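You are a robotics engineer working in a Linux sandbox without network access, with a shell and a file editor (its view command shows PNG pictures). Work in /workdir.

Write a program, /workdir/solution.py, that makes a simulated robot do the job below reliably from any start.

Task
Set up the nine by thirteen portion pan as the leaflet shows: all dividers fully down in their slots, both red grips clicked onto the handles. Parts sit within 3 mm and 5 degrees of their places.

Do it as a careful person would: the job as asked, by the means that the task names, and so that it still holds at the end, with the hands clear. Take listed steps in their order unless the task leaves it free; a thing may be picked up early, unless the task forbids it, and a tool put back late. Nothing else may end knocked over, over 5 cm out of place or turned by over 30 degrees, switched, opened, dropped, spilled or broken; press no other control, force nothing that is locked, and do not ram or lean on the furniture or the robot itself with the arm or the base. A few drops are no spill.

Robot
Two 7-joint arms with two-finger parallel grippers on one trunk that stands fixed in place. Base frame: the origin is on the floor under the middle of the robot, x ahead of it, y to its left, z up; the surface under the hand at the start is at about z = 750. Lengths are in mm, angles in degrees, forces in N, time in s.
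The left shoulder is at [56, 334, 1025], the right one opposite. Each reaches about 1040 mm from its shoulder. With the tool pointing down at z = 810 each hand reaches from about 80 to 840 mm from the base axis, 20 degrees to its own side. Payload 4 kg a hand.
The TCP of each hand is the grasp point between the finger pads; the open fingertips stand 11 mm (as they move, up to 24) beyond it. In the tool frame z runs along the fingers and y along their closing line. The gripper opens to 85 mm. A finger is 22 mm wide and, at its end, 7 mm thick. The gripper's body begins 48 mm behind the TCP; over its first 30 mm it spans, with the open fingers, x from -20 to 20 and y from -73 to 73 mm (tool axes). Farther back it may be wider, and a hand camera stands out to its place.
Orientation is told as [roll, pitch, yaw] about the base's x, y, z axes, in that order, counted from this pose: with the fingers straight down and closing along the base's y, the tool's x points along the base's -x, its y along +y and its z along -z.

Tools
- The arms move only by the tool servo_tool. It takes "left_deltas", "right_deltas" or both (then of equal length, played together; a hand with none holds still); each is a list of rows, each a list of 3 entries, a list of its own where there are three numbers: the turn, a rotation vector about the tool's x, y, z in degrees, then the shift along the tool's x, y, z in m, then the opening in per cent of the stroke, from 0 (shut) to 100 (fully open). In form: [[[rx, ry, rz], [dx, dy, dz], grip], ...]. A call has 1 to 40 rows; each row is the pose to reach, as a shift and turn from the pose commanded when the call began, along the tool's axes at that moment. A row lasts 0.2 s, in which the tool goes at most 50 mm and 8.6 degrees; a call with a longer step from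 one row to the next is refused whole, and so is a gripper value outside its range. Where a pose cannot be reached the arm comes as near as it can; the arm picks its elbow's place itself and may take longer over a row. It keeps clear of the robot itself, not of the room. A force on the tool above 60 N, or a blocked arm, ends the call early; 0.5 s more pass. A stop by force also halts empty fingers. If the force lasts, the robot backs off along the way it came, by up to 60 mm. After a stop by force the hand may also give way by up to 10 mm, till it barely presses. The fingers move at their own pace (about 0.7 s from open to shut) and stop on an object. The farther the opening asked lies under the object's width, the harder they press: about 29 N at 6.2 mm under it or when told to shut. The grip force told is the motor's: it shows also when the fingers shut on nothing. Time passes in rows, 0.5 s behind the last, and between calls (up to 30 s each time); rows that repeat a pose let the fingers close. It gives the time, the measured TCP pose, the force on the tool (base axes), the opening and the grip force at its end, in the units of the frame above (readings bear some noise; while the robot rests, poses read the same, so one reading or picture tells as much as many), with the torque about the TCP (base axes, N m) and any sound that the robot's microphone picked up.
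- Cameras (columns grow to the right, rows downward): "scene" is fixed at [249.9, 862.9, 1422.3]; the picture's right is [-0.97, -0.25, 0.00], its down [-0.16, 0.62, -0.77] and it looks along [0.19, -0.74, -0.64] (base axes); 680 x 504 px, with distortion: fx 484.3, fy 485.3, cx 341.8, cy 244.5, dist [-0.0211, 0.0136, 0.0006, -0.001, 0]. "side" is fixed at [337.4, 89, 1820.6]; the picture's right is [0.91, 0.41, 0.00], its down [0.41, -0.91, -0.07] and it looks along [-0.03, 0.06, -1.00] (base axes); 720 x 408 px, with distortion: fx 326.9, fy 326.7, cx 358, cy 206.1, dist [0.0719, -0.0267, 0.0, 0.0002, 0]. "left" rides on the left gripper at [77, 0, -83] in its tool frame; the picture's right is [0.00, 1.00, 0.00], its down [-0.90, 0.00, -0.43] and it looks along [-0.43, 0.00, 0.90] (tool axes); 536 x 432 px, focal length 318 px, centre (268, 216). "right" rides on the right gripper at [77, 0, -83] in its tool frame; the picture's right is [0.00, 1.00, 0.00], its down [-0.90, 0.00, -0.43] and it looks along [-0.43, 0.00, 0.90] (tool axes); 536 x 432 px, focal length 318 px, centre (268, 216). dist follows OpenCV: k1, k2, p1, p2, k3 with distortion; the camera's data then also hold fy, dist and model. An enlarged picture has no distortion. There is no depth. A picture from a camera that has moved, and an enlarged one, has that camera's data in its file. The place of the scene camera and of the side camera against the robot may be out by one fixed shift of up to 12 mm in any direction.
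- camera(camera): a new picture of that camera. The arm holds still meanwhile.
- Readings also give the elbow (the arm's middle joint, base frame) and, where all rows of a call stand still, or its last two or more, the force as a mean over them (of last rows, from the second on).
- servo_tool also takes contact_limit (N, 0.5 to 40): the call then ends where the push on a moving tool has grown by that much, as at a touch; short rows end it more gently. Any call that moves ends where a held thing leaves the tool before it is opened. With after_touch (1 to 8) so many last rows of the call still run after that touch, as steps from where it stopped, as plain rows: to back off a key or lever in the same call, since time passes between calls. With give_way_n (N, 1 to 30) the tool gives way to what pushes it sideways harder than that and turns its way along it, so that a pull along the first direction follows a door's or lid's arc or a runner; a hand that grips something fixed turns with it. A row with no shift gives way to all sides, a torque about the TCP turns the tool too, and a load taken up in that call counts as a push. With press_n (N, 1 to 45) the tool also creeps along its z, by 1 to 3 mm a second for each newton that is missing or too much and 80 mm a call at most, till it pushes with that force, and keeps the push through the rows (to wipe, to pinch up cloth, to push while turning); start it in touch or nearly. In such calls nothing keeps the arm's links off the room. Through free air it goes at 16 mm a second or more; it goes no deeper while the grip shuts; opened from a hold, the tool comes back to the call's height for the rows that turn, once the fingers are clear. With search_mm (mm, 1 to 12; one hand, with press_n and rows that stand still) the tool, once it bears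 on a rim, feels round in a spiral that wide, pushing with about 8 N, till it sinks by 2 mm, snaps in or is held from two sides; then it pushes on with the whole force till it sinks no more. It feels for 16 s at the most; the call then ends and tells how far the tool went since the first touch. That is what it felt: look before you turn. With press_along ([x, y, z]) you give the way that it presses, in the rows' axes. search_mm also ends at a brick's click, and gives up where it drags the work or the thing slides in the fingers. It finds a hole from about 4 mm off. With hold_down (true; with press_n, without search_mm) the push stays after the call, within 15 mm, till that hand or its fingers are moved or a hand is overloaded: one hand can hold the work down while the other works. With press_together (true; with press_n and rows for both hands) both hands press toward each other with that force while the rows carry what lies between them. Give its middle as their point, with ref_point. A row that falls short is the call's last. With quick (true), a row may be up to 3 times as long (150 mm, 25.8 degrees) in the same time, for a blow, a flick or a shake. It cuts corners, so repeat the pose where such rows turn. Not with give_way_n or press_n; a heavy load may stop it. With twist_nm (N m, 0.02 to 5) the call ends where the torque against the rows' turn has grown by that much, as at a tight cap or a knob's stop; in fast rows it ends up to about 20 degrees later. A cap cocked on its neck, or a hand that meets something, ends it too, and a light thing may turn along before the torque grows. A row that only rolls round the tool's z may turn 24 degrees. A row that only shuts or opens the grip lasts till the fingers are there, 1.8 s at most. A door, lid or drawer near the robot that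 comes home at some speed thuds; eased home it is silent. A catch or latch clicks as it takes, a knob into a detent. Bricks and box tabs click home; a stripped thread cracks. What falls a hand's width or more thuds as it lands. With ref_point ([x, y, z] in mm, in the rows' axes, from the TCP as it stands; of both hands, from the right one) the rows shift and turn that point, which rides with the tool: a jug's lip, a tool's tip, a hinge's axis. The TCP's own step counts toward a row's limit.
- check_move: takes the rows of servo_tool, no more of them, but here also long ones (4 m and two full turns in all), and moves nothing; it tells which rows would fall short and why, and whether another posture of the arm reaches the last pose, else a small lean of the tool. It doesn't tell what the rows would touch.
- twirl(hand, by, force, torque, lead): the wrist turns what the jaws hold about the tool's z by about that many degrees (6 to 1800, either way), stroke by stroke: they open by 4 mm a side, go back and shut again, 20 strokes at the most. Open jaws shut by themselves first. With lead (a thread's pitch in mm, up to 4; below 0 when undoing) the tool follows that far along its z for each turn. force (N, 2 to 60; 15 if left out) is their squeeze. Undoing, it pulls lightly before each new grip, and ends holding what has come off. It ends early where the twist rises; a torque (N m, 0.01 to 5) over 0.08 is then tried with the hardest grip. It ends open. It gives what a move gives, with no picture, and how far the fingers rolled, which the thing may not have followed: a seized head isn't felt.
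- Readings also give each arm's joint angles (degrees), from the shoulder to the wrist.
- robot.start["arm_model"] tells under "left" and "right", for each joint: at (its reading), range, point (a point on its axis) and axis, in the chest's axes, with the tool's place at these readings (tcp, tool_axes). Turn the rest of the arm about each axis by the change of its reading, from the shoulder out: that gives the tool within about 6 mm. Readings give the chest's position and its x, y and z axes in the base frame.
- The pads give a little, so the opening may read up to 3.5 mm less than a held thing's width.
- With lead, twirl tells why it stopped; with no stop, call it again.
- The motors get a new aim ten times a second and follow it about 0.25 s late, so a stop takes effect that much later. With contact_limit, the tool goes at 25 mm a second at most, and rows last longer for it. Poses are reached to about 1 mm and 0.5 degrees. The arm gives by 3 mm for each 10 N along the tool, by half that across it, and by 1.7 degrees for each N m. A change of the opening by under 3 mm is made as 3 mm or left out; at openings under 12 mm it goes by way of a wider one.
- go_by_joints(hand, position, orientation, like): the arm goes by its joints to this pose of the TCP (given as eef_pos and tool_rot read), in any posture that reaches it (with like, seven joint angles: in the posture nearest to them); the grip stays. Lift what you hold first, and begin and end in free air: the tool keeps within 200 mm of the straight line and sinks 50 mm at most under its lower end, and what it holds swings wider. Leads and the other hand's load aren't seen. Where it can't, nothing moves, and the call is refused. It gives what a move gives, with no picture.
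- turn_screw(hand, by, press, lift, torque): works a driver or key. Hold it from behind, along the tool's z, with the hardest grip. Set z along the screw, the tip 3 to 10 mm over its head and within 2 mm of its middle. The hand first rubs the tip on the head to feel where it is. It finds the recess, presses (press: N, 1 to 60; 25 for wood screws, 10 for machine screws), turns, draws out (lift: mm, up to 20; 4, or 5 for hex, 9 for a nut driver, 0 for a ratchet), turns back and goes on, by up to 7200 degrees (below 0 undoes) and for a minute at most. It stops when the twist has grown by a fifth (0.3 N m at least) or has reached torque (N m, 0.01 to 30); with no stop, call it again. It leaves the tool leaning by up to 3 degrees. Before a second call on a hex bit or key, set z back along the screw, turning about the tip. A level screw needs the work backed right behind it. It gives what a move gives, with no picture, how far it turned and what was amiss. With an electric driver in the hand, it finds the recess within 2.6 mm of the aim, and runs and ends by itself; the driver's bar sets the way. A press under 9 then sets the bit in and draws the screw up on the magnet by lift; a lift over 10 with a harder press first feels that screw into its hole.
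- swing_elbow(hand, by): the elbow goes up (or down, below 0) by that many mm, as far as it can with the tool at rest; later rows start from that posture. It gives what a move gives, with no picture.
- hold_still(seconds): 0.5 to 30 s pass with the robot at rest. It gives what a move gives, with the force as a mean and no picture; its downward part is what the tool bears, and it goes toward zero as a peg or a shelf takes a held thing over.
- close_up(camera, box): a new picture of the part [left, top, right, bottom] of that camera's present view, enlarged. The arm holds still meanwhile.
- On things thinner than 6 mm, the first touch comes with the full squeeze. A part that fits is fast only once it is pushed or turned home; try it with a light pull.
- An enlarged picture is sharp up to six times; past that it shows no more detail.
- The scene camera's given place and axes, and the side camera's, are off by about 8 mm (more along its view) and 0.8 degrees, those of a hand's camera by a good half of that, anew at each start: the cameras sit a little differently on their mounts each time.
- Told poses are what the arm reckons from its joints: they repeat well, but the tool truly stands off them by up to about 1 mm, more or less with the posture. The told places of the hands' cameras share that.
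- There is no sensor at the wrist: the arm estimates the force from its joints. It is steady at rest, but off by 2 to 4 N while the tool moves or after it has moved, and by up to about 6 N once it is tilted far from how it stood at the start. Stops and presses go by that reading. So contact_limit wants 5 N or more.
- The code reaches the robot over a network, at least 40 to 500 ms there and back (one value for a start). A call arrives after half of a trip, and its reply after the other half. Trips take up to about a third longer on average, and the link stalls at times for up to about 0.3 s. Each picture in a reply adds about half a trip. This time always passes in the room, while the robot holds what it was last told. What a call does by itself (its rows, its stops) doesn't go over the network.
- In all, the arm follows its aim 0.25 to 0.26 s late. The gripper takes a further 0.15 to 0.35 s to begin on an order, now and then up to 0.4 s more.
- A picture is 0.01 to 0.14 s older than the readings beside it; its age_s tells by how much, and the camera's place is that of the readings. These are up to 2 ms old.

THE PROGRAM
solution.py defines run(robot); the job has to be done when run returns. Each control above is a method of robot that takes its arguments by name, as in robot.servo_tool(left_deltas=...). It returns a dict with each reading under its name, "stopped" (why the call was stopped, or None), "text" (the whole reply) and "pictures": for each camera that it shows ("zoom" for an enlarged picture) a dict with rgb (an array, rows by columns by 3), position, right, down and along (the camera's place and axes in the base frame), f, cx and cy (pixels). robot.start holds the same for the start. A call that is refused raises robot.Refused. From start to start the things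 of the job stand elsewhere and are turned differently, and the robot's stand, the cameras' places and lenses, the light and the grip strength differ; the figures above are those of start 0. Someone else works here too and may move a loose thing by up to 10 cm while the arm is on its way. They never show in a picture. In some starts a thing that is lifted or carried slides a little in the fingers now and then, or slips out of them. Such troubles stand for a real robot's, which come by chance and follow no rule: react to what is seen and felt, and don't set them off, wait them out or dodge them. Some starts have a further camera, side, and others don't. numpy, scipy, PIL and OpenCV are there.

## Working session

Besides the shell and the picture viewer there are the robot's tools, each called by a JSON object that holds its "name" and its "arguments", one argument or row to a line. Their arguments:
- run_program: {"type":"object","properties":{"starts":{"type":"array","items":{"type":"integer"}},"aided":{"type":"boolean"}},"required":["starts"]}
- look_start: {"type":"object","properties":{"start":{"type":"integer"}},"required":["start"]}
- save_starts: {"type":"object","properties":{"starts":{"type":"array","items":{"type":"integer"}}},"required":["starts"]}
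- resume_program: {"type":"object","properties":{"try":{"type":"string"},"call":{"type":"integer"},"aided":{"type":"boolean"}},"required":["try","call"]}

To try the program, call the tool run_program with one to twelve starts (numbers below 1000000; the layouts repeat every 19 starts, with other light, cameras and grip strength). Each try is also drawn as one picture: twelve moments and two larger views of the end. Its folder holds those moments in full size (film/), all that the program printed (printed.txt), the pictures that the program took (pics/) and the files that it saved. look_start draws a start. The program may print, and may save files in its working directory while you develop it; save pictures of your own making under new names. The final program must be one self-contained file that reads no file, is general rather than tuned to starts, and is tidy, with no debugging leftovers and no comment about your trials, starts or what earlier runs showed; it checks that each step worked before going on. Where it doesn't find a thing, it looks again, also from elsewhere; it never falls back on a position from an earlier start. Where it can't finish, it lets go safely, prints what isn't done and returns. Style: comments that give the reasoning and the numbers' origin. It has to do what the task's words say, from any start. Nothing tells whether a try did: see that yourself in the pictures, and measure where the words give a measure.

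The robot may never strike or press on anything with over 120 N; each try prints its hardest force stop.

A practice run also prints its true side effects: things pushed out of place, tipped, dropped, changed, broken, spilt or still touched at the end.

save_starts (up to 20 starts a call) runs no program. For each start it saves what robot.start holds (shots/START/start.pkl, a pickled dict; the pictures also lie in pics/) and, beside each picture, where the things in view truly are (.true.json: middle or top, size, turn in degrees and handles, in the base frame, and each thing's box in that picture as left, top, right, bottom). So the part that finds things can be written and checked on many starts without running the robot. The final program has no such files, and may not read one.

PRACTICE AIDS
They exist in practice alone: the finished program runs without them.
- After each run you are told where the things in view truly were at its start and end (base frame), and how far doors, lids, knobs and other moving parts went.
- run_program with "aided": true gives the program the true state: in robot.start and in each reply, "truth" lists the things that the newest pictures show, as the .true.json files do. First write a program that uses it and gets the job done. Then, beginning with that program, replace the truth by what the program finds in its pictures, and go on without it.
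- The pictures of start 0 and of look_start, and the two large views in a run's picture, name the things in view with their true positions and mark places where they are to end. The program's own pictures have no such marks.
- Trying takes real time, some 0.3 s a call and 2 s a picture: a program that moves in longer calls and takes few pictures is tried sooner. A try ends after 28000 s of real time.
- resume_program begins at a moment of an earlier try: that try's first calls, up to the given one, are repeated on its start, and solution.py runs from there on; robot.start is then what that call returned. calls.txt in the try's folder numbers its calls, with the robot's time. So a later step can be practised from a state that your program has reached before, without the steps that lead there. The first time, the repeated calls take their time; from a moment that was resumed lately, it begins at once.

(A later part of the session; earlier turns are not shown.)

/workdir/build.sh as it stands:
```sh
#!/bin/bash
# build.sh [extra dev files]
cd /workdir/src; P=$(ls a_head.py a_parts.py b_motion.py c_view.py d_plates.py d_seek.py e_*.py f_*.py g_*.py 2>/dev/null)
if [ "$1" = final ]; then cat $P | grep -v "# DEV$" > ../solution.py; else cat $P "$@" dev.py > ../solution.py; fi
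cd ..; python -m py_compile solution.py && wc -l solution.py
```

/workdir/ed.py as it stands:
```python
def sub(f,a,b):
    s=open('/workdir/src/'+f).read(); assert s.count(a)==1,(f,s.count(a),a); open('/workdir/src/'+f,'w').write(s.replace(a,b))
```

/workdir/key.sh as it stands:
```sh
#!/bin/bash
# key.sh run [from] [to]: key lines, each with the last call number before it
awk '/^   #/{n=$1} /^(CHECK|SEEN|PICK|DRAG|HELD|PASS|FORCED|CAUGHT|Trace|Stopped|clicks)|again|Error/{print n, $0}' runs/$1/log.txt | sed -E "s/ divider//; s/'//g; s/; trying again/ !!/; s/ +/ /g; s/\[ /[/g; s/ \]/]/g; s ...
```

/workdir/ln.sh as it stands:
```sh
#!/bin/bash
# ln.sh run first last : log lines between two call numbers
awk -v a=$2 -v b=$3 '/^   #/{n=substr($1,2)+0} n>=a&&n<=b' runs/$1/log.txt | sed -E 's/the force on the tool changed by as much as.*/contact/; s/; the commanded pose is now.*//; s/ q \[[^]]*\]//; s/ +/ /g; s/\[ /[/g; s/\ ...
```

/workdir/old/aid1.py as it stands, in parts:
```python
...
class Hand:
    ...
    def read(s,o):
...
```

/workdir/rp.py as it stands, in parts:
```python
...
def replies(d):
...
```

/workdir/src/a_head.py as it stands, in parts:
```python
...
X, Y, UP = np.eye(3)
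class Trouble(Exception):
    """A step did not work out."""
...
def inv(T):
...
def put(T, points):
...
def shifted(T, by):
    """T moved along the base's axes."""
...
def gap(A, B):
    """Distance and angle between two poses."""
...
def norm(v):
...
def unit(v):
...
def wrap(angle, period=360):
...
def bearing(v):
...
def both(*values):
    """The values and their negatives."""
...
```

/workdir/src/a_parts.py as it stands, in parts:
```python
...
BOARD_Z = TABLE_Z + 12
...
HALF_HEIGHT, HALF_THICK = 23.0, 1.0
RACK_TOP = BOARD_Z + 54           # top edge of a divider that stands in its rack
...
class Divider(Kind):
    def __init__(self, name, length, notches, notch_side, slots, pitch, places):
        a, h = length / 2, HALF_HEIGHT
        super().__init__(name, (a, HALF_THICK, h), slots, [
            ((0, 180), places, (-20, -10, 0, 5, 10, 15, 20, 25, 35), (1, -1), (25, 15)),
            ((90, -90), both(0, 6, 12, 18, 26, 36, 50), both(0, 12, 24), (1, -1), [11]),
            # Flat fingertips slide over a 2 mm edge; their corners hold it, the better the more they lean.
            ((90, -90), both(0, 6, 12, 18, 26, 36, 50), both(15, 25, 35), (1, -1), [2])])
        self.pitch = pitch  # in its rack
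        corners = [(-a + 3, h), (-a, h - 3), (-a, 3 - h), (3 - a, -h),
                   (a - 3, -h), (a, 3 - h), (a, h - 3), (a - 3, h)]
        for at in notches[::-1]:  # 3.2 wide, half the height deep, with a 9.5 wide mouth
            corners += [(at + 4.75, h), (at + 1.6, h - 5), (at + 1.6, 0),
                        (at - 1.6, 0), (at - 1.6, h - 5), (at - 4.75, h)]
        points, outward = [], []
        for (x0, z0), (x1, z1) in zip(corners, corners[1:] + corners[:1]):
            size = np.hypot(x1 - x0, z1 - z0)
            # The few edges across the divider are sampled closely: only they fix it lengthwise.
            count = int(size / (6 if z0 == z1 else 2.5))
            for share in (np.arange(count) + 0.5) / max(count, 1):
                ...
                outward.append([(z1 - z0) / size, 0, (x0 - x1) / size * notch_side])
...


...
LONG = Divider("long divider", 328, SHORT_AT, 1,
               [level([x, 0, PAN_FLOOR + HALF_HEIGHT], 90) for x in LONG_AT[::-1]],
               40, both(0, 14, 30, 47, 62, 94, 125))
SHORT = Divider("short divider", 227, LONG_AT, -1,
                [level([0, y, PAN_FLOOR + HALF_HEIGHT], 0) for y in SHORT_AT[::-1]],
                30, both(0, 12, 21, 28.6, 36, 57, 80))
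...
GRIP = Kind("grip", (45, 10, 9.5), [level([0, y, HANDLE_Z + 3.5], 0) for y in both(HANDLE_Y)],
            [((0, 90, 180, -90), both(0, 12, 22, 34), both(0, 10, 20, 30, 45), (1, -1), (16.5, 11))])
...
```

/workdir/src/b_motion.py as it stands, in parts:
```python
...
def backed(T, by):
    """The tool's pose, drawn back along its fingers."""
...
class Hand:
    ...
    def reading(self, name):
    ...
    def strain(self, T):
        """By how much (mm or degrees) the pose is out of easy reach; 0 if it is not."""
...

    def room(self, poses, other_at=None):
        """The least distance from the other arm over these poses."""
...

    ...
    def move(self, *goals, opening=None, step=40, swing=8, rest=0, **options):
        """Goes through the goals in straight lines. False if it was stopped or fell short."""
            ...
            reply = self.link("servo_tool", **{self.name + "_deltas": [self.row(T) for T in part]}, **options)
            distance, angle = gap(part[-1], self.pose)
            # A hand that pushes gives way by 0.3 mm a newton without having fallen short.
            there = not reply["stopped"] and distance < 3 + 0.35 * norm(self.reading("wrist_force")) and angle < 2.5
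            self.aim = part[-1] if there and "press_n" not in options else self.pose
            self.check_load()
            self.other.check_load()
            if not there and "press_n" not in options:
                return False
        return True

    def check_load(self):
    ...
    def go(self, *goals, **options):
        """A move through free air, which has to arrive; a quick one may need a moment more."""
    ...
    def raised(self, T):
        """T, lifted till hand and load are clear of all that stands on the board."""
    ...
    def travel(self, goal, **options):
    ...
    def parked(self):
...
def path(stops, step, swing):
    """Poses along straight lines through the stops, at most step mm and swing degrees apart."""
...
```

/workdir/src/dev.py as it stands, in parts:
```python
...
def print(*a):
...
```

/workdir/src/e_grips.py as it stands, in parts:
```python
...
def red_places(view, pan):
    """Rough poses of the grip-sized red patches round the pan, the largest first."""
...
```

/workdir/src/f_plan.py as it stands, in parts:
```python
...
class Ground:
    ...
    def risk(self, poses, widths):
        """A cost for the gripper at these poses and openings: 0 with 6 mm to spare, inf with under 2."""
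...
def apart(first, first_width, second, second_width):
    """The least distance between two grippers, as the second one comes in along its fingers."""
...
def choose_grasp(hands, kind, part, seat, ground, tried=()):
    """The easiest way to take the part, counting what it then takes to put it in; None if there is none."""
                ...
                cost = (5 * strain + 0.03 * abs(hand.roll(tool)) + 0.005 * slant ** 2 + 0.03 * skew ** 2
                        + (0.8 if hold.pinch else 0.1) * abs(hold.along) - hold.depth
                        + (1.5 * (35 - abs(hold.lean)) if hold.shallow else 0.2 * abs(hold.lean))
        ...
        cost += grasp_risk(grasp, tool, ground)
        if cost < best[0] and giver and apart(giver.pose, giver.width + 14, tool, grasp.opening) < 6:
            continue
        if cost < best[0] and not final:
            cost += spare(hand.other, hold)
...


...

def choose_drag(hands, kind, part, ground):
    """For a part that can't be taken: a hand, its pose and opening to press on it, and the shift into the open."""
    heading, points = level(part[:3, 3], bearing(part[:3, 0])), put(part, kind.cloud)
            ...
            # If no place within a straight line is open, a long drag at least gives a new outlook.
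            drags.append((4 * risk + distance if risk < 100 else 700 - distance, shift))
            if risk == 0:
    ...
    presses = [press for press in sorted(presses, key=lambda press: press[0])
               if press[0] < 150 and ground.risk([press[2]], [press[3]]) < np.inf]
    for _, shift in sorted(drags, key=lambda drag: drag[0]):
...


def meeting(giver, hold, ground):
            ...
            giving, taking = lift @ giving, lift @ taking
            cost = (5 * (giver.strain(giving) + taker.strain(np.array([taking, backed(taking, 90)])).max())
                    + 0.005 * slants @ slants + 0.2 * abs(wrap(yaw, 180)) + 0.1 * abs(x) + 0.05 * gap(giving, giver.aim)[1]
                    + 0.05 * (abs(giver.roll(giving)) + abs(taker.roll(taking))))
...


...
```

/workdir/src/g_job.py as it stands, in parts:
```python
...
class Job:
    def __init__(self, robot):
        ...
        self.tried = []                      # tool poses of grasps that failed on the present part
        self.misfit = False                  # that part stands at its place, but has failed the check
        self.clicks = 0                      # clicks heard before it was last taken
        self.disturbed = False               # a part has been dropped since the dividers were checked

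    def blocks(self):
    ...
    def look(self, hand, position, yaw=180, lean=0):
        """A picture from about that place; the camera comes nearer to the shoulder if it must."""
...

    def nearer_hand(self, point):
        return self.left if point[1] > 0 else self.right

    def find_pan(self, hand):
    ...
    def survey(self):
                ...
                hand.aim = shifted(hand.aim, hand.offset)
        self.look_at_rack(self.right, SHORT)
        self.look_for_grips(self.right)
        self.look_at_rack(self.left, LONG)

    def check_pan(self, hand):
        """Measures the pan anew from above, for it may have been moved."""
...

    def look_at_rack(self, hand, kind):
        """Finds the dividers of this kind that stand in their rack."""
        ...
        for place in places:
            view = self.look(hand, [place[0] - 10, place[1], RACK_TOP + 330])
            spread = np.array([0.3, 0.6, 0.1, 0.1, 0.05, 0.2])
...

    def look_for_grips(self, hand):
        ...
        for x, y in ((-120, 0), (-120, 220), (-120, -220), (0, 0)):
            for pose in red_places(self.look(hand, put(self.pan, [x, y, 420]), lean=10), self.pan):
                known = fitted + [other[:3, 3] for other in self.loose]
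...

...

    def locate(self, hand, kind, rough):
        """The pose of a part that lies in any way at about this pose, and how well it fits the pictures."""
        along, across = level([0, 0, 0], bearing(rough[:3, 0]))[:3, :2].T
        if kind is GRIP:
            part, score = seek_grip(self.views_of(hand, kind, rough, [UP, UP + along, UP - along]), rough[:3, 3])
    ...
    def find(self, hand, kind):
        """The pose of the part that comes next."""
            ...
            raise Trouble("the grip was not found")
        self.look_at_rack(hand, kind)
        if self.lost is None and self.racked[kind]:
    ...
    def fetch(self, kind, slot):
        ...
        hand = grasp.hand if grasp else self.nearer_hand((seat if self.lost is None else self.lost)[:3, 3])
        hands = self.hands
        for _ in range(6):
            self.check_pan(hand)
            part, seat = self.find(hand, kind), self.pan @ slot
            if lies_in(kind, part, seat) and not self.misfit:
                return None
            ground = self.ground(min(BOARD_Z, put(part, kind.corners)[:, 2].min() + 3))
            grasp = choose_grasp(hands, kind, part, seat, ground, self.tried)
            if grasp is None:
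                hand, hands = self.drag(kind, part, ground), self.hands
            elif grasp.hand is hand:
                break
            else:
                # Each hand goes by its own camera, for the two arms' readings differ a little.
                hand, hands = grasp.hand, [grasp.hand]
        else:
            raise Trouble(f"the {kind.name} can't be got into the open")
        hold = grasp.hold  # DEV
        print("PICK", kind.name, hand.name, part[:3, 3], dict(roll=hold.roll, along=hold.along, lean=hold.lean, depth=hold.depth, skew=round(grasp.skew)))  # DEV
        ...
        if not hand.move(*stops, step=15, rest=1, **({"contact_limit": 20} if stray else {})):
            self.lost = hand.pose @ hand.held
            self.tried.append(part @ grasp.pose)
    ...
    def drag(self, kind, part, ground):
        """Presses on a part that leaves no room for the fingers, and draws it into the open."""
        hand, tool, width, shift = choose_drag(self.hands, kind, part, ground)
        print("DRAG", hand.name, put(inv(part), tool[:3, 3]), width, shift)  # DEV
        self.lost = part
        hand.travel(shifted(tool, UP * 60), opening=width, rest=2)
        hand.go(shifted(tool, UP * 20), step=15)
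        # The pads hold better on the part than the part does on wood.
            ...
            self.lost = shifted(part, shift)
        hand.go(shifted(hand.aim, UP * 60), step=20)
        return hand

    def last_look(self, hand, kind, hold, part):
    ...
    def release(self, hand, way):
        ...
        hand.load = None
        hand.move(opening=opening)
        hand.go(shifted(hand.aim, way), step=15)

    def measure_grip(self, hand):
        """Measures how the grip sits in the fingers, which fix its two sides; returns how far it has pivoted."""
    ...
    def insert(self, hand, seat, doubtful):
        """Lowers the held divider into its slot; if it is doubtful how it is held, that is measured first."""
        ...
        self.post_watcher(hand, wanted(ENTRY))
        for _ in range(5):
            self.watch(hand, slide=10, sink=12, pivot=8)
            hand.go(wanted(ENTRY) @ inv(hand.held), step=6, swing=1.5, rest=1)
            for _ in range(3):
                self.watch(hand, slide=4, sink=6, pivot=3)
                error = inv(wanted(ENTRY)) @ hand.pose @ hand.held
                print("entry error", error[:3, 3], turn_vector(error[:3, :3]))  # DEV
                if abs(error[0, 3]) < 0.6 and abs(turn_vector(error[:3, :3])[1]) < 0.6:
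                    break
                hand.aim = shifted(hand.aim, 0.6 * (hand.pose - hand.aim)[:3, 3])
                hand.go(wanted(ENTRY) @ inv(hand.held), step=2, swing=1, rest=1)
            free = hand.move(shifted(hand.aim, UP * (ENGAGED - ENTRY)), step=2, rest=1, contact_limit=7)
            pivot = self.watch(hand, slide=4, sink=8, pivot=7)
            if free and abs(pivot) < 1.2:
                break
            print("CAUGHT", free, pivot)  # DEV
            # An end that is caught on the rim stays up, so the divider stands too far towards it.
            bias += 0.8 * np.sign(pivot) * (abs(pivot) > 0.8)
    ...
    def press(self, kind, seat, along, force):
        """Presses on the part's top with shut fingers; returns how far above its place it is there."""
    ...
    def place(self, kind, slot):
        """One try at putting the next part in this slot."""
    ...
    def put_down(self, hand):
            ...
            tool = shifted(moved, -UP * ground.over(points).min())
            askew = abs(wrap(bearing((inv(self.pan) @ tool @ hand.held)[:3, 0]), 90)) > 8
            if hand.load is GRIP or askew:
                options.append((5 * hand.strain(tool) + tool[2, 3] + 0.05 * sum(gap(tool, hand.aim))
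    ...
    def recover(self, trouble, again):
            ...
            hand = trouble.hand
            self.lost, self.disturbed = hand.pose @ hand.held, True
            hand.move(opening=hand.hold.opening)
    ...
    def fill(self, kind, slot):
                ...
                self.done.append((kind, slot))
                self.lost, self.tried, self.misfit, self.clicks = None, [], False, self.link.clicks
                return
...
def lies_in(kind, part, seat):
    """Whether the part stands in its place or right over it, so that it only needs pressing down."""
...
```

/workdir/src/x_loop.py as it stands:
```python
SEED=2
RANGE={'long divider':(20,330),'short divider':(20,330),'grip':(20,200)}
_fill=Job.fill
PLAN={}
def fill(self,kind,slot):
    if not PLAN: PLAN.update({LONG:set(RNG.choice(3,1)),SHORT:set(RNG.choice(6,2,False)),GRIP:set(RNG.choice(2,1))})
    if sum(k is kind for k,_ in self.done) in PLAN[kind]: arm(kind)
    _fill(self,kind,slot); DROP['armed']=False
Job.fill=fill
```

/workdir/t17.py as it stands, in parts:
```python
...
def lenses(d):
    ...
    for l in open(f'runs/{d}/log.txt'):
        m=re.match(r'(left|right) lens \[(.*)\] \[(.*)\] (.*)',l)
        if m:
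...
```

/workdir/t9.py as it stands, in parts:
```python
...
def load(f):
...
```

```bash
cd /workdir && cat > txt.py <<'E'
import pickle,sys,glob,re,collections
C=collections.Counter(); ex={}
for f in sorted(glob.glob('runs/01[2-5]*/replies.pkl'))[-14:]:
    with open(f,'rb') as fh:
        pickle.load(fh)
        while True:
            try: r=pickle.load(fh)
            except Exception: break
            if r[0]=='refused': k='REF '+re.sub(r'[-\d.]+','N',r[2])[:200]; C[k]+=1; continue
            n,name,kw,o=r
            if name!='servo_tool': continue
            L=[l for l in o['text'].split('\n') if not l.startswith(('left','right','chest','time_s'))]
            k=re.sub(r'[-\d.]+','N',' | '.join(L)).replace('left hand','H').replace('right hand','H')[:420]+' STOP='+re.sub(r'[-\d.]+','N',str(o['stopped']))[:40]+' '+','.join(x for x in kw if 'deltas' not in x)
            C[k]+=1
for k,v in C.most_common(): print(v,k)
E
ls runs | tail -5; python txt.py
```

```text
015_start109
015_start110
015_start111
015_start112
015_start113
3929  STOP=None 
852  STOP=None contact_limit
141 stopped in row N (H): the force on the tool changed by as much as was asked; the commanded pose now lies on the row's line, as far along as the tool got STOP=stopped in row N (left hand): the force  contact_limit
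100 stopped in row N (H): the force on the tool changed by as much as was asked; the commanded pose now lies on the row's line, as far along as the tool got STOP=stopped in row N (right hand): the force contact_limit
35  STOP=None press_n
23 heard: snap STOP=None contact_limit
4 stopped in row N (H): the held thing left the tool; the commanded pose is now the measured one STOP=stopped in row N (left hand): the held t 
2 heard: snap | stopped in row N (H): the force on the tool changed by as much as was asked; the commanded pose now lies on the row's line, as far along as the tool got STOP=stopped in row N (right hand): the force contact_limit
2 heard: snap | stopped in row N (H): the force on the tool changed by as much as was asked; the commanded pose now lies on the row's line, as far along as the tool got STOP=stopped in row N (left hand): the force  contact_limit
1 heard: pop STOP=None contact_limit
1 stopped in row N (H): the held thing left the tool; the commanded pose is now the measured one STOP=stopped in row N (left hand): the held t contact_limit
1 stopped in row N (H): the held thing left the tool; the commanded pose is now the measured one STOP=stopped in row N (left hand): the held t press_n
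1 REF it found no way there; nothing moved
1 stopped in row N (H): the held thing left the tool; the commanded pose is now the measured one STOP=stopped in row N (right hand): the held  
```

```bash
cd /workdir && cat runs/*/log.txt | grep -o -E "\['[^]]*\]" | sed -E 's/[-0-9.]+/N/g; s/(left|right)/H/g' | cut -c1-200 | sort | uniq -c | sort -rn | head -30; ./ln.sh 015_start111 450 456; ./ln.sh 015_start108 80 87
```

```text
     51 ['stopped in row N (H hand): the held thing H the tool; the commanded pose is now the measured one']
     43 ['heard: snap']
     38 ['stops so far: N, the hardest at N N']
     27 ['every row is in reach']
      5 ['heard: thud']
      3 ['stops so far: N, the hardest at N N', "stopped in row N (H hand): the force on the tool changed by as much as was asked; the commanded pose now lies on the row's line, as far along as the tool got"]
      3 ['heard: snap', "stopped in row N (H hand): the force on the tool changed by as much as was asked; the commanded pose now lies on the row's line, as far along as the tool go"]
      2 ['stops so far: N, the hardest at N N', 'stopped in row N (H hand): the force on the tool passed its limit at N N (the readings are from after the stop); the commanded pose is now the measured one']
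      2 ['stops so far: N']
      2 ['stops so far: N', 'stopped in row N (H hand): the arm was blocked (hand on the other arm); the commanded pose is now the measured one']
      2 ['heard: snap', "stopped in row N (H hand): the force on the tool changed by as much as was asked; the commanded pose now lies on the row's line, as far along as the tool g"]
      1 ['heard: thud', 'stopped in row N (H hand): the held thing H the tool; the commanded pose is now the measured one']
      1 ['heard: pop']
 #450 camera right 
last look [-0.2 0.3 0.1] 0.72 [0.7]
 #451 1258s r [468.5 100. 826.8] [-31 2 -153] F [1 2 1] w 23.2 
 #452 1261s r [461.5 116.2 796.8] [-31 2 -153] F [1 1 2] w 23.2 cl7 
 #453 1262s r [459.6 120. 804.3] [-32 3 -153] F [-1 3 9] w 5.5 
 #454 1267s r [461.1 117.6 886.3] [-31 3 -153] F [2 1 -1] w 2.1 cl20 
 #455 1268s r [460.9 118. 885.9] [-31 3 -153] F [2 1 0] w 16.0 
 #456 1270s r [470.5 94.5 929.6] [-31 3 -153] F [2 2 -2] w 16.0 
the long divider is caught under something; trying again
 #80 158s r [463.6 108.6 921.4] [47 17 -102] F [-6 -3 1] w 22.4 
 #81 160s r [497.6 111.3 892.4] [47 17 -102] F [-5 -2 0] w 22.4 cl7 
 #82 162s r [497.5 111.3 892.5] [47 17 -102] F [-5 -3 0] w 2.0 
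 #83 163s l [569.1 189.3 885.6] [30 0 60] F [1 0 0] w 60.5 
 #84 165s l [586.7 179.4 922.3] [30 0 60] F [2 -1 -1] w 60.5 
 #85 166s l [586.9 178.8 924.7] [30 0 60] F [2 -1 0] w 60.5 
the left hand did not get to [595. 174. 938.]; trying again
 #86 167s l [585.9 178.6 930.3] [29 0 60] F [1 -1 0] w 60.5 
 #87 172s l go [449.9 449.8 1060. ] [0 0 180] F [2 -2 -2] w 60.5 
```

```bash
cd /workdir && cat > txt2.py <<'E'
import pickle,sys,numpy as np
run=sys.argv[1]; ns=[int(a) for a in sys.argv[2:]]
with open(f'runs/{run}/replies.pkl','rb') as fh:
    pickle.load(fh)
    while True:
        try: r=pickle.load(fh)
        except Exception: break
        if r[0] in ns:
            n,name,kw,o=r
            print(n,name,{k:(np.round([x[1] for x in v],4).tolist()[:3],len(v)) if 'deltas' in k else v for k,v in kw.items()})
            print('  keys',[k for k in o if not k.startswith(('left','right'))], o['stopped'])
            print('  ',[l for l in o['text'].split('\n') if not any(l.startswith(h+'_'+k) for h in('left','right') for k in ('eef','tool','wrist','torque','grip','joint','elbow'))])
E
python txt2.py 015_start108 84 85 86; python txt2.py 015_start111 453 454
```

```text
84 servo_tool {'left_deltas': ([[0.0, -0.0, -0.015], [0.0, -0.0, -0.03], [0.0, 0.0, -0.045]], 4)}
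  keys ['stopped', 'text', 'time_s', 'chest position', 'chest axes', 'truth', 'pictures'] None
   ['time_s: 165.2', 'left hand out of reach, approached as far as the arm can: row 3 (row 3: joint 6 at its end (1 is at the shoulder); short by 3.0 mm and 0.0 degrees)', "left joints allow a turn about the tool's z of: [70.0, -280.0]", 'chest position: [0.1, -0.1, 1024.7]', 'chest axes: [[1.0, 0.0, 0.0], [0.0, 1.0, 0.0], [0.0, 0.0, 1.0]]']
85 servo_tool {'left_deltas': ([[-0.0, -0.0006, -0.0091], [-0.0001, -0.0011, -0.0182], [-0.0001, -0.0011, -0.0182]], 4)}
  keys ['stopped', 'text', 'time_s', 'chest position', 'chest axes', 'truth', 'pictures'] None
   ['time_s: 166.0', 'left hand out of reach, approached as far as the arm can: row 1 (row 1: joint 6 at its end (1 is at the shoulder); short by 8.0 mm and 0.0 degrees)', "left joints allow a turn about the tool's z of: [70.0, -280.0]", 'chest position: [0.1, -0.1, 1024.7]', 'chest axes: [[1.0, 0.0, 0.0], [0.0, 1.0, 0.0], [0.0, 0.0, 1.0]]']
86 servo_tool {'left_deltas': ([[0.0, 0.0053, -0.0094], [-0.0078, 0.0188, -0.0086], [-0.0156, 0.0323, -0.0078]], 22)}
  keys ['stopped', 'text', 'time_s', 'chest position', 'chest axes', 'truth', 'pictures'] None
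   ['time_s: 166.8', 'left hand out of reach, approached as far as the arm can: row 1 (row 1: joint 6 at its end (1 is at the shoulder); short by 5.0 mm and 0.0 degrees)', "left joints allow a turn about the tool's z of: [70.0, -280.0]", 'chest position: [0.2, -0.1, 1024.7]', 'chest axes: [[1.0, 0.0, -0.0001], [0.0, 1.0, 0.0], [0.0001, 0.0, 1.0]]']
453 servo_tool {'right_deltas': ([[0.0, 0.0, 0.0]], 1)}
  keys ['stopped', 'text', 'time_s', 'chest position', 'chest axes', 'truth', 'pictures'] None
   ['time_s: 1262.3', 'left_mean force: [-2.31, 0.51, 0.45]', 'right_mean force: [0.04, 1.81, 5.27]', "right joints allow a turn about the tool's z of: [210.0, -230.0]", 'chest position: [-0.3, -0.0, 1024.8]', 'chest axes: [[1.0, 0.0, 0.0002], [0.0, 1.0, 0.0], [-0.0002, 0.0, 1.0]]']
454 servo_tool {'right_deltas': ([[0.0007, -0.0078, -0.0125], [0.0013, -0.0156, -0.025], [0.002, -0.0234, -0.0375]], 7), 'contact_limit': 20}
  keys ['stopped', 'text', 'time_s', 'chest position', 'chest axes', 'truth', 'pictures'] None
   ['time_s: 1267.0', "right joints allow a turn about the tool's z of: [200.0, -230.0]", 'chest position: [-0.1, -0.0, 1024.8]', 'chest axes: [[1.0, 0.0, 0.0], [0.0, 1.0, 0.0], [0.0, 0.0, 1.0]]']
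```

```bash
cd /workdir && for r in runs/01[45]*; do b=$(basename $r); ./key.sh $b | grep -A3 -E "PICK.*depth 2 " | cut -c1-115 | sed "s/^/${b#*start} /"; done | head -90
```

```text
108 #286 PICK short right [530.1 -48.6 764.1] {roll -90 along 26 lean 35 depth 2 skew 0}
108 #303 HELD [0.1 -1.5 -2.4] [-0.2 -0.3 -0.2] 0.62 err [0 -1 -2] tilt 45
108 #303 PASS left {roll 0 along -21 lean 0 depth 25 skew 0}
108 #385 FORCED DROP row 4 of 13
111 #203 PICK long left [578.6 190.9 766.5] {roll 90 along 50 lean 35 depth 2 skew 0}
111 #212 a long slipped out of the left hand !!
111 #230 SEEN long [-64.1 214.5 5.] x [1. -0.1 0.] z [-0.1 -1. -0.2] 0.75 err [0 0 -1] tilt 102
111 #230 PICK long left [580.1 195.3 767.] {roll -90 along -50 lean 35 depth 2 skew 0}
111 #239 the fingers missed the long !!
111 #255 SEEN long [-60.7 221.1 5.1] x [-1. 0. -0.] z [-0. -1. -0.2] 0.78 err [1 1 -1] tilt 101
111 #255 DRAG left [-0. -27.4 -6.] 0 [-76. 1.7 0.]
111 --
111 #374 PICK long left [525.6 167.1 763.] {roll -90 along -26 lean 35 depth 2 skew 0}
111 #382 the fingers missed the long !!
111 #400 SEEN long [-114.8 190.2 1.6] x [-1. -0. -0.] z [0. -1. 0.] 0.77 err [1 1 1] tilt 90
111 #400 PICK long left [525.8 165.6 763.6] {roll 90 along 36 lean 35 depth 2 skew 0}
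111 #411 a long slipped out of the left hand !!
111 #431 SEEN long [-102.3 203.9 17.3] x [-0.9 -0.4 -0.] z [0.4 -0.8 0.5] 0.72 err [0 0 -1] tilt 60
111 #448 SEEN long [-101. 203.4 18.2] x [0.9 0.4 0.] z [0.4 -0.8 0.5] 0.75 err [0 0 0] tilt 60
111 --
111 #473 PICK long left [526.6 195.2 772.] {roll 90 along 0 lean -35 depth 2 skew 0}
111 #478 the fingers met something on their way to the long !!
111 #494 SEEN long [-113.4 219.7 10.4] x [-0.9 -0.4 -0.1] z [-0.4 0.9 -0.] 0.85 err [1 0 -1] tilt 92
111 #494 PICK long left [526.7 195. 772.4] {roll -90 along 18 lean 35 depth 2 skew 0}
111 #511 HELD [0.6 -4.3 -0.2] [-1.1 -0.2 2.1] 0.66 err [0 1 -2] tilt 31
111 #511 PASS right {roll 0 along -30 lean 10 depth 25 skew 0}
111 #695 FORCED DROP row 4 of 13
```

```bash
cd /workdir && cp -r src old/src_015 && cat > e1.py <<'E'
from ed import sub
B='src/b_motion.py'; P='src/a_parts.py'; F='src/f_plan.py'; G='src/g_job.py'
sub(B,'''            distance, angle = gap(part[-1], self.pose)
            # A hand that pushes gives way by 0.3 mm a newton without having fallen short.
            there = not reply["stopped"] and distance < 3 + 0.35 * norm(self.reading("wrist_force")) and angle < 2.5
            self.aim = part[-1] if there and "press_n" not in options else self.pose
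            self.check_load()
            self.other.check_load()
            if not there and "press_n" not in options:
                return False
        return True
''','''            # After a stop, at the end of its reach or while it presses, the robot aims at where the tool is.
            ended = reply["stopped"] or f"{self.name} hand out of reach" in reply["text"]
            self.aim = self.pose if ended or "press_n" in options else part[-1]
            self.check_load()
            self.other.check_load()
            if ended:
                return False
        distance, angle = gap(self.aim, self.pose)
        # A hand that pushes gives way by 0.3 mm a newton without having fallen short.
        return distance < 3 + 0.35 * norm(self.reading("wrist_force")) and angle < 2.5
''')
sub(B,'''    def room(self, poses, other_at=None):''','''    def keeps_clear(self, tool):
        """Whether the hand can get to this pose while the other one is parked."""
        return self.room([tool, self.raised(backed(tool, 55))], self.other.home) > 25

    def room(self, poses, other_at=None):''')
sub(P,'''        a, h = length / 2, HALF_HEIGHT
''','''        a, h = length / 2, HALF_HEIGHT
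        unbroken = [at for at in both(0, 6, 12, 18, 26, 36, 45) if np.abs(notches - at).min() > 10]
''')
sub(P,'''((90, -90), both(0, 6, 12, 18, 26, 36, 50), both(15, 25, 35), (1, -1), [2])])''','''((90, -90), unbroken, both(15, 25, 35), (1, -1), [2])])''')
sub(F,'''                        + (0.8 if hold.pinch else 0.1) * abs(hold.along) - hold.depth''','''                        + (0.1 + 0.7 * hold.pinch + hold.shallow) * abs(hold.along) - hold.depth''')
sub(F,'''        if cost < best[0] and giver and apart(giver.pose, giver.width + 14, tool, grasp.opening) < 6:
            continue
''','''        if cost >= best[0] or not (apart(giver.pose, giver.width + 14, tool, grasp.opening) >= 6 if giver
                                   else hand.keeps_clear(tool)):
            continue
''')
sub(F,'''        if cost < best[0] and not final:''','''        if not final:''')
sub(F,'''def choose_drag(hands, kind, part, ground):
    """For a part that can't be taken: a hand, its pose and opening to press on it, and the shift into the open."""''','''def choose_drag(hands, kind, part, ground, earlier):
    """For a part that can't be taken: a hand, its pose and opening to press on it, and the shift into the open.

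    The directions of the earlier shifts, which have not freed it, come last.
    """''')
sub(F,'''            drags.append((4 * risk + distance if risk < 100 else 700 - distance, shift))''','''            repeats = sum(unit(shift) @ unit(before) > 0.8 for before in earlier)
            drags.append(((4 * risk + distance if risk < 100 else 700 - distance) + 150 * repeats, shift))''')
sub(F,'''               if press[0] < 150 and ground.risk([press[2]], [press[3]]) < np.inf]''','''               if press[0] < 150 and ground.risk([press[2]], [press[3]]) < np.inf and press[1].keeps_clear(press[2])]''')
sub(F,'''            cost = (5 * (giver.strain(giving) + taker.strain(np.array([taking, backed(taking, 90)])).max())
''','''            cost = (5 * giver.strain(np.array([giving, backed(giving, 60)])).max()
                    + 5 * taker.strain(np.array([taking, backed(taking, 90)])).max()
''')
sub(G,'''        self.disturbed = False               # a part has been dropped since the dividers were checked
''','')
sub(G,'''        self.misfit = False ''','''        self.drags = []                      # shifts that were meant to free it
        self.misfit = False ''')
sub(G,'''            self.lost, self.disturbed = hand.pose @ hand.held, True''','''            self.lost = hand.pose @ hand.held''')
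sub(G,'''self.lost, self.tried, self.misfit, self.clicks = None, [], False, self.link.clicks''','''self.lost, self.tried, self.drags, self.misfit = None, [], [], False
                self.clicks = self.link.clicks''')
sub(G,'''choose_drag(self.hands, kind, part, ground)''','''choose_drag(self.hands, kind, part, ground, self.drags)''')
sub(G,'''        self.lost = part
        hand.travel(shifted(tool, UP * 60), opening=width, rest=2)''','''        self.lost = part
        self.drags.append(shift)
        hand.travel(shifted(tool, UP * 60), opening=width, rest=2)''')
sub(G,'''        hands = self.hands
        for _ in range(6):
            self.check_pan(hand)
            part, seat = self.find(hand, kind), self.pan @ slot
            if lies_in(kind, part, seat) and not self.misfit:
                return None
            ground = self.ground(min(BOARD_Z, put(part, kind.corners)[:, 2].min() + 3))
            grasp = choose_grasp(hands, kind, part, seat, ground, self.tried)
            if grasp is None:
                hand, hands = self.drag(kind, part, ground), self.hands
            elif grasp.hand is hand:
                break
            else:
                # Each hand goes by its own camera, for the two arms' readings differ a little.
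                hand, hands = grasp.hand, [grasp.hand]
        else:
            raise Trouble(f"the {kind.name} can't be got into the open")
''','''        for _ in range(5):
            self.check_pan(hand)
            part, seat = self.find(hand, kind), self.pan @ slot
            if lies_in(kind, part, seat) and not self.misfit:
                return None
            ground = self.ground(min(BOARD_Z, put(part, kind.corners)[:, 2].min() + 3))
            grasp = choose_grasp(self.hands, kind, part, seat, ground, self.tried)
            if grasp:
                break
            self.drag(kind, part, ground)
        else:
            raise Trouble(f"the {kind.name} can't be got into the open")
        if grasp.hand is not hand:
            # Each hand goes by its own camera, for the two arms' readings differ a little.
            hand = grasp.hand
            self.check_pan(hand)
''')
sub(G,'''        hand.go(shifted(hand.aim, UP * 60), step=20)
        return hand
''','''        hand.go(shifted(hand.aim, UP * 60), step=20)
''')
sub(G,'''    def look_at_rack(self, hand, kind):''','''    def look_at_rack(self, kind):''')
sub(G,'''            view = self.look(hand, [place[0] - 10, place[1], RACK_TOP + 330])''','''            view = self.look(self.nearer_hand(place), [place[0] - 10, place[1], RACK_TOP + 330])''')
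sub(G,'''        self.look_at_rack(self.right, SHORT)''','''        self.look_at_rack(SHORT)''')
sub(G,'''        self.look_at_rack(self.left, LONG)''','''        self.look_at_rack(LONG)''')
sub(G,'''        self.look_at_rack(hand, kind)''','''        self.look_at_rack(kind)''')
sub(G,'''            for pose in red_places(self.look(hand, put(self.pan, [x, y, 420]), lean=10), self.pan):''','''            place = put(self.pan, [x, y, 420])
            for pose in red_places(self.look(self.nearer_hand(place, hand), place, lean=10), self.pan):''')
sub(G,'''    def nearer_hand(self, point):
        return self.left if point[1] > 0 else self.right
''','''    def nearer_hand(self, point, handy=None):
        """The hand on that side; near the middle, the one that is at work anyway."""
        if handy and abs(point[1]) < 130:
            return handy
        return self.left if point[1] > 0 else self.right
''')
sub(G,'''    def locate(self, hand, kind, rough):
        """The pose of a part that lies in any way at about this pose, and how well it fits the pictures."""
''','''    def locate(self, hand, kind, rough):
        """The pose of a part that lies in any way at about this pose, and how well it fits the pictures."""
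        hand = self.nearer_hand(rough[:3, 3], hand)
''')
sub(G,'''            askew = abs(wrap(bearing((inv(self.pan) @ tool @ hand.held)[:3, 0]), 90)) > 8
            if hand.load is GRIP or askew:''','''            # Square to the pan it could drop into a slot, and lengthwise between two dividers.
            if hand.load is GRIP or 8 < abs(wrap(bearing((inv(self.pan) @ tool @ hand.held)[:3, 0]), 180)) < 50:''')
sub(G,'''        hand.move(opening=opening)
        hand.go(shifted(hand.aim, way), step=15)''','''        hand.move(opening=opening)
        start = hand.aim
        if not hand.move(shifted(start, way), step=15) and gap(start, hand.pose)[0] < 30:
            raise Trouble(f"the {hand.name} hand can't draw away")''')
E
python e1.py && sed -i 's/^SEED=2/SEED=3/' src/x_loop.py && ./build.sh x_dump.py x_force.py x_loop.py && cat src/c_view.py | sed -n 1,230p
```

```text
Traceback (most recent call last):
  File "/workdir/e1.py", line 3, in <module>
    sub(B,'''            distance, angle = gap(part[-1], self.pose)
    ~~~^^^^^^^^^^^^^^^^^^^^^^^^^^^^^^^^^^^^^^^^^^^^^^^^^^^^^^^^^^^^
  File "/workdir/ed.py", line 2, in sub
    s=open('/workdir/src/'+f).read(); assert s.count(a)==1,(f,s.count(a),a); open('/workdir/src/'+f,'w').write(s.replace(a,b))
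      ~~~~^^^^^^^^^^^^^^^^^^^
FileNotFoundError: [Errno 2] No such file or directory: '/workdir/src/src/b_motion.py'
```

```bash
cd /workdir && sed -i "s#'src/#'#g" e1.py && python e1.py && sed -i 's/^SEED=2/SEED=3/' src/x_loop.py && ./build.sh x_dump.py x_force.py x_loop.py && grep -n "LONG = \|SHORT = " -A2 src/a_parts.py | head -3; python - <<'E'
import sys; sys.path.insert(0,'/workdir')
exec(open('/workdir/src/a_head.py').read()+open('/workdir/src/a_parts.py').read())
for k in (LONG,SHORT): print(sorted({h.along for h in k.holds if h.shallow}))
E
```

```text
2147 solution.py
127:LONG = Divider("long divider", 328, SHORT_AT, 1,
128-               [level([x, 0, PAN_FLOOR + HALF_HEIGHT], 90) for x in LONG_AT[::-1]],
129-               40, both(0, 14, 30, 47, 62, 94, 125))
[-45, -36, -12, -6, 0, 6, 12, 36, 45]
[-45, -36, -26, -18, -12, 12, 18, 26, 36, 45]
```

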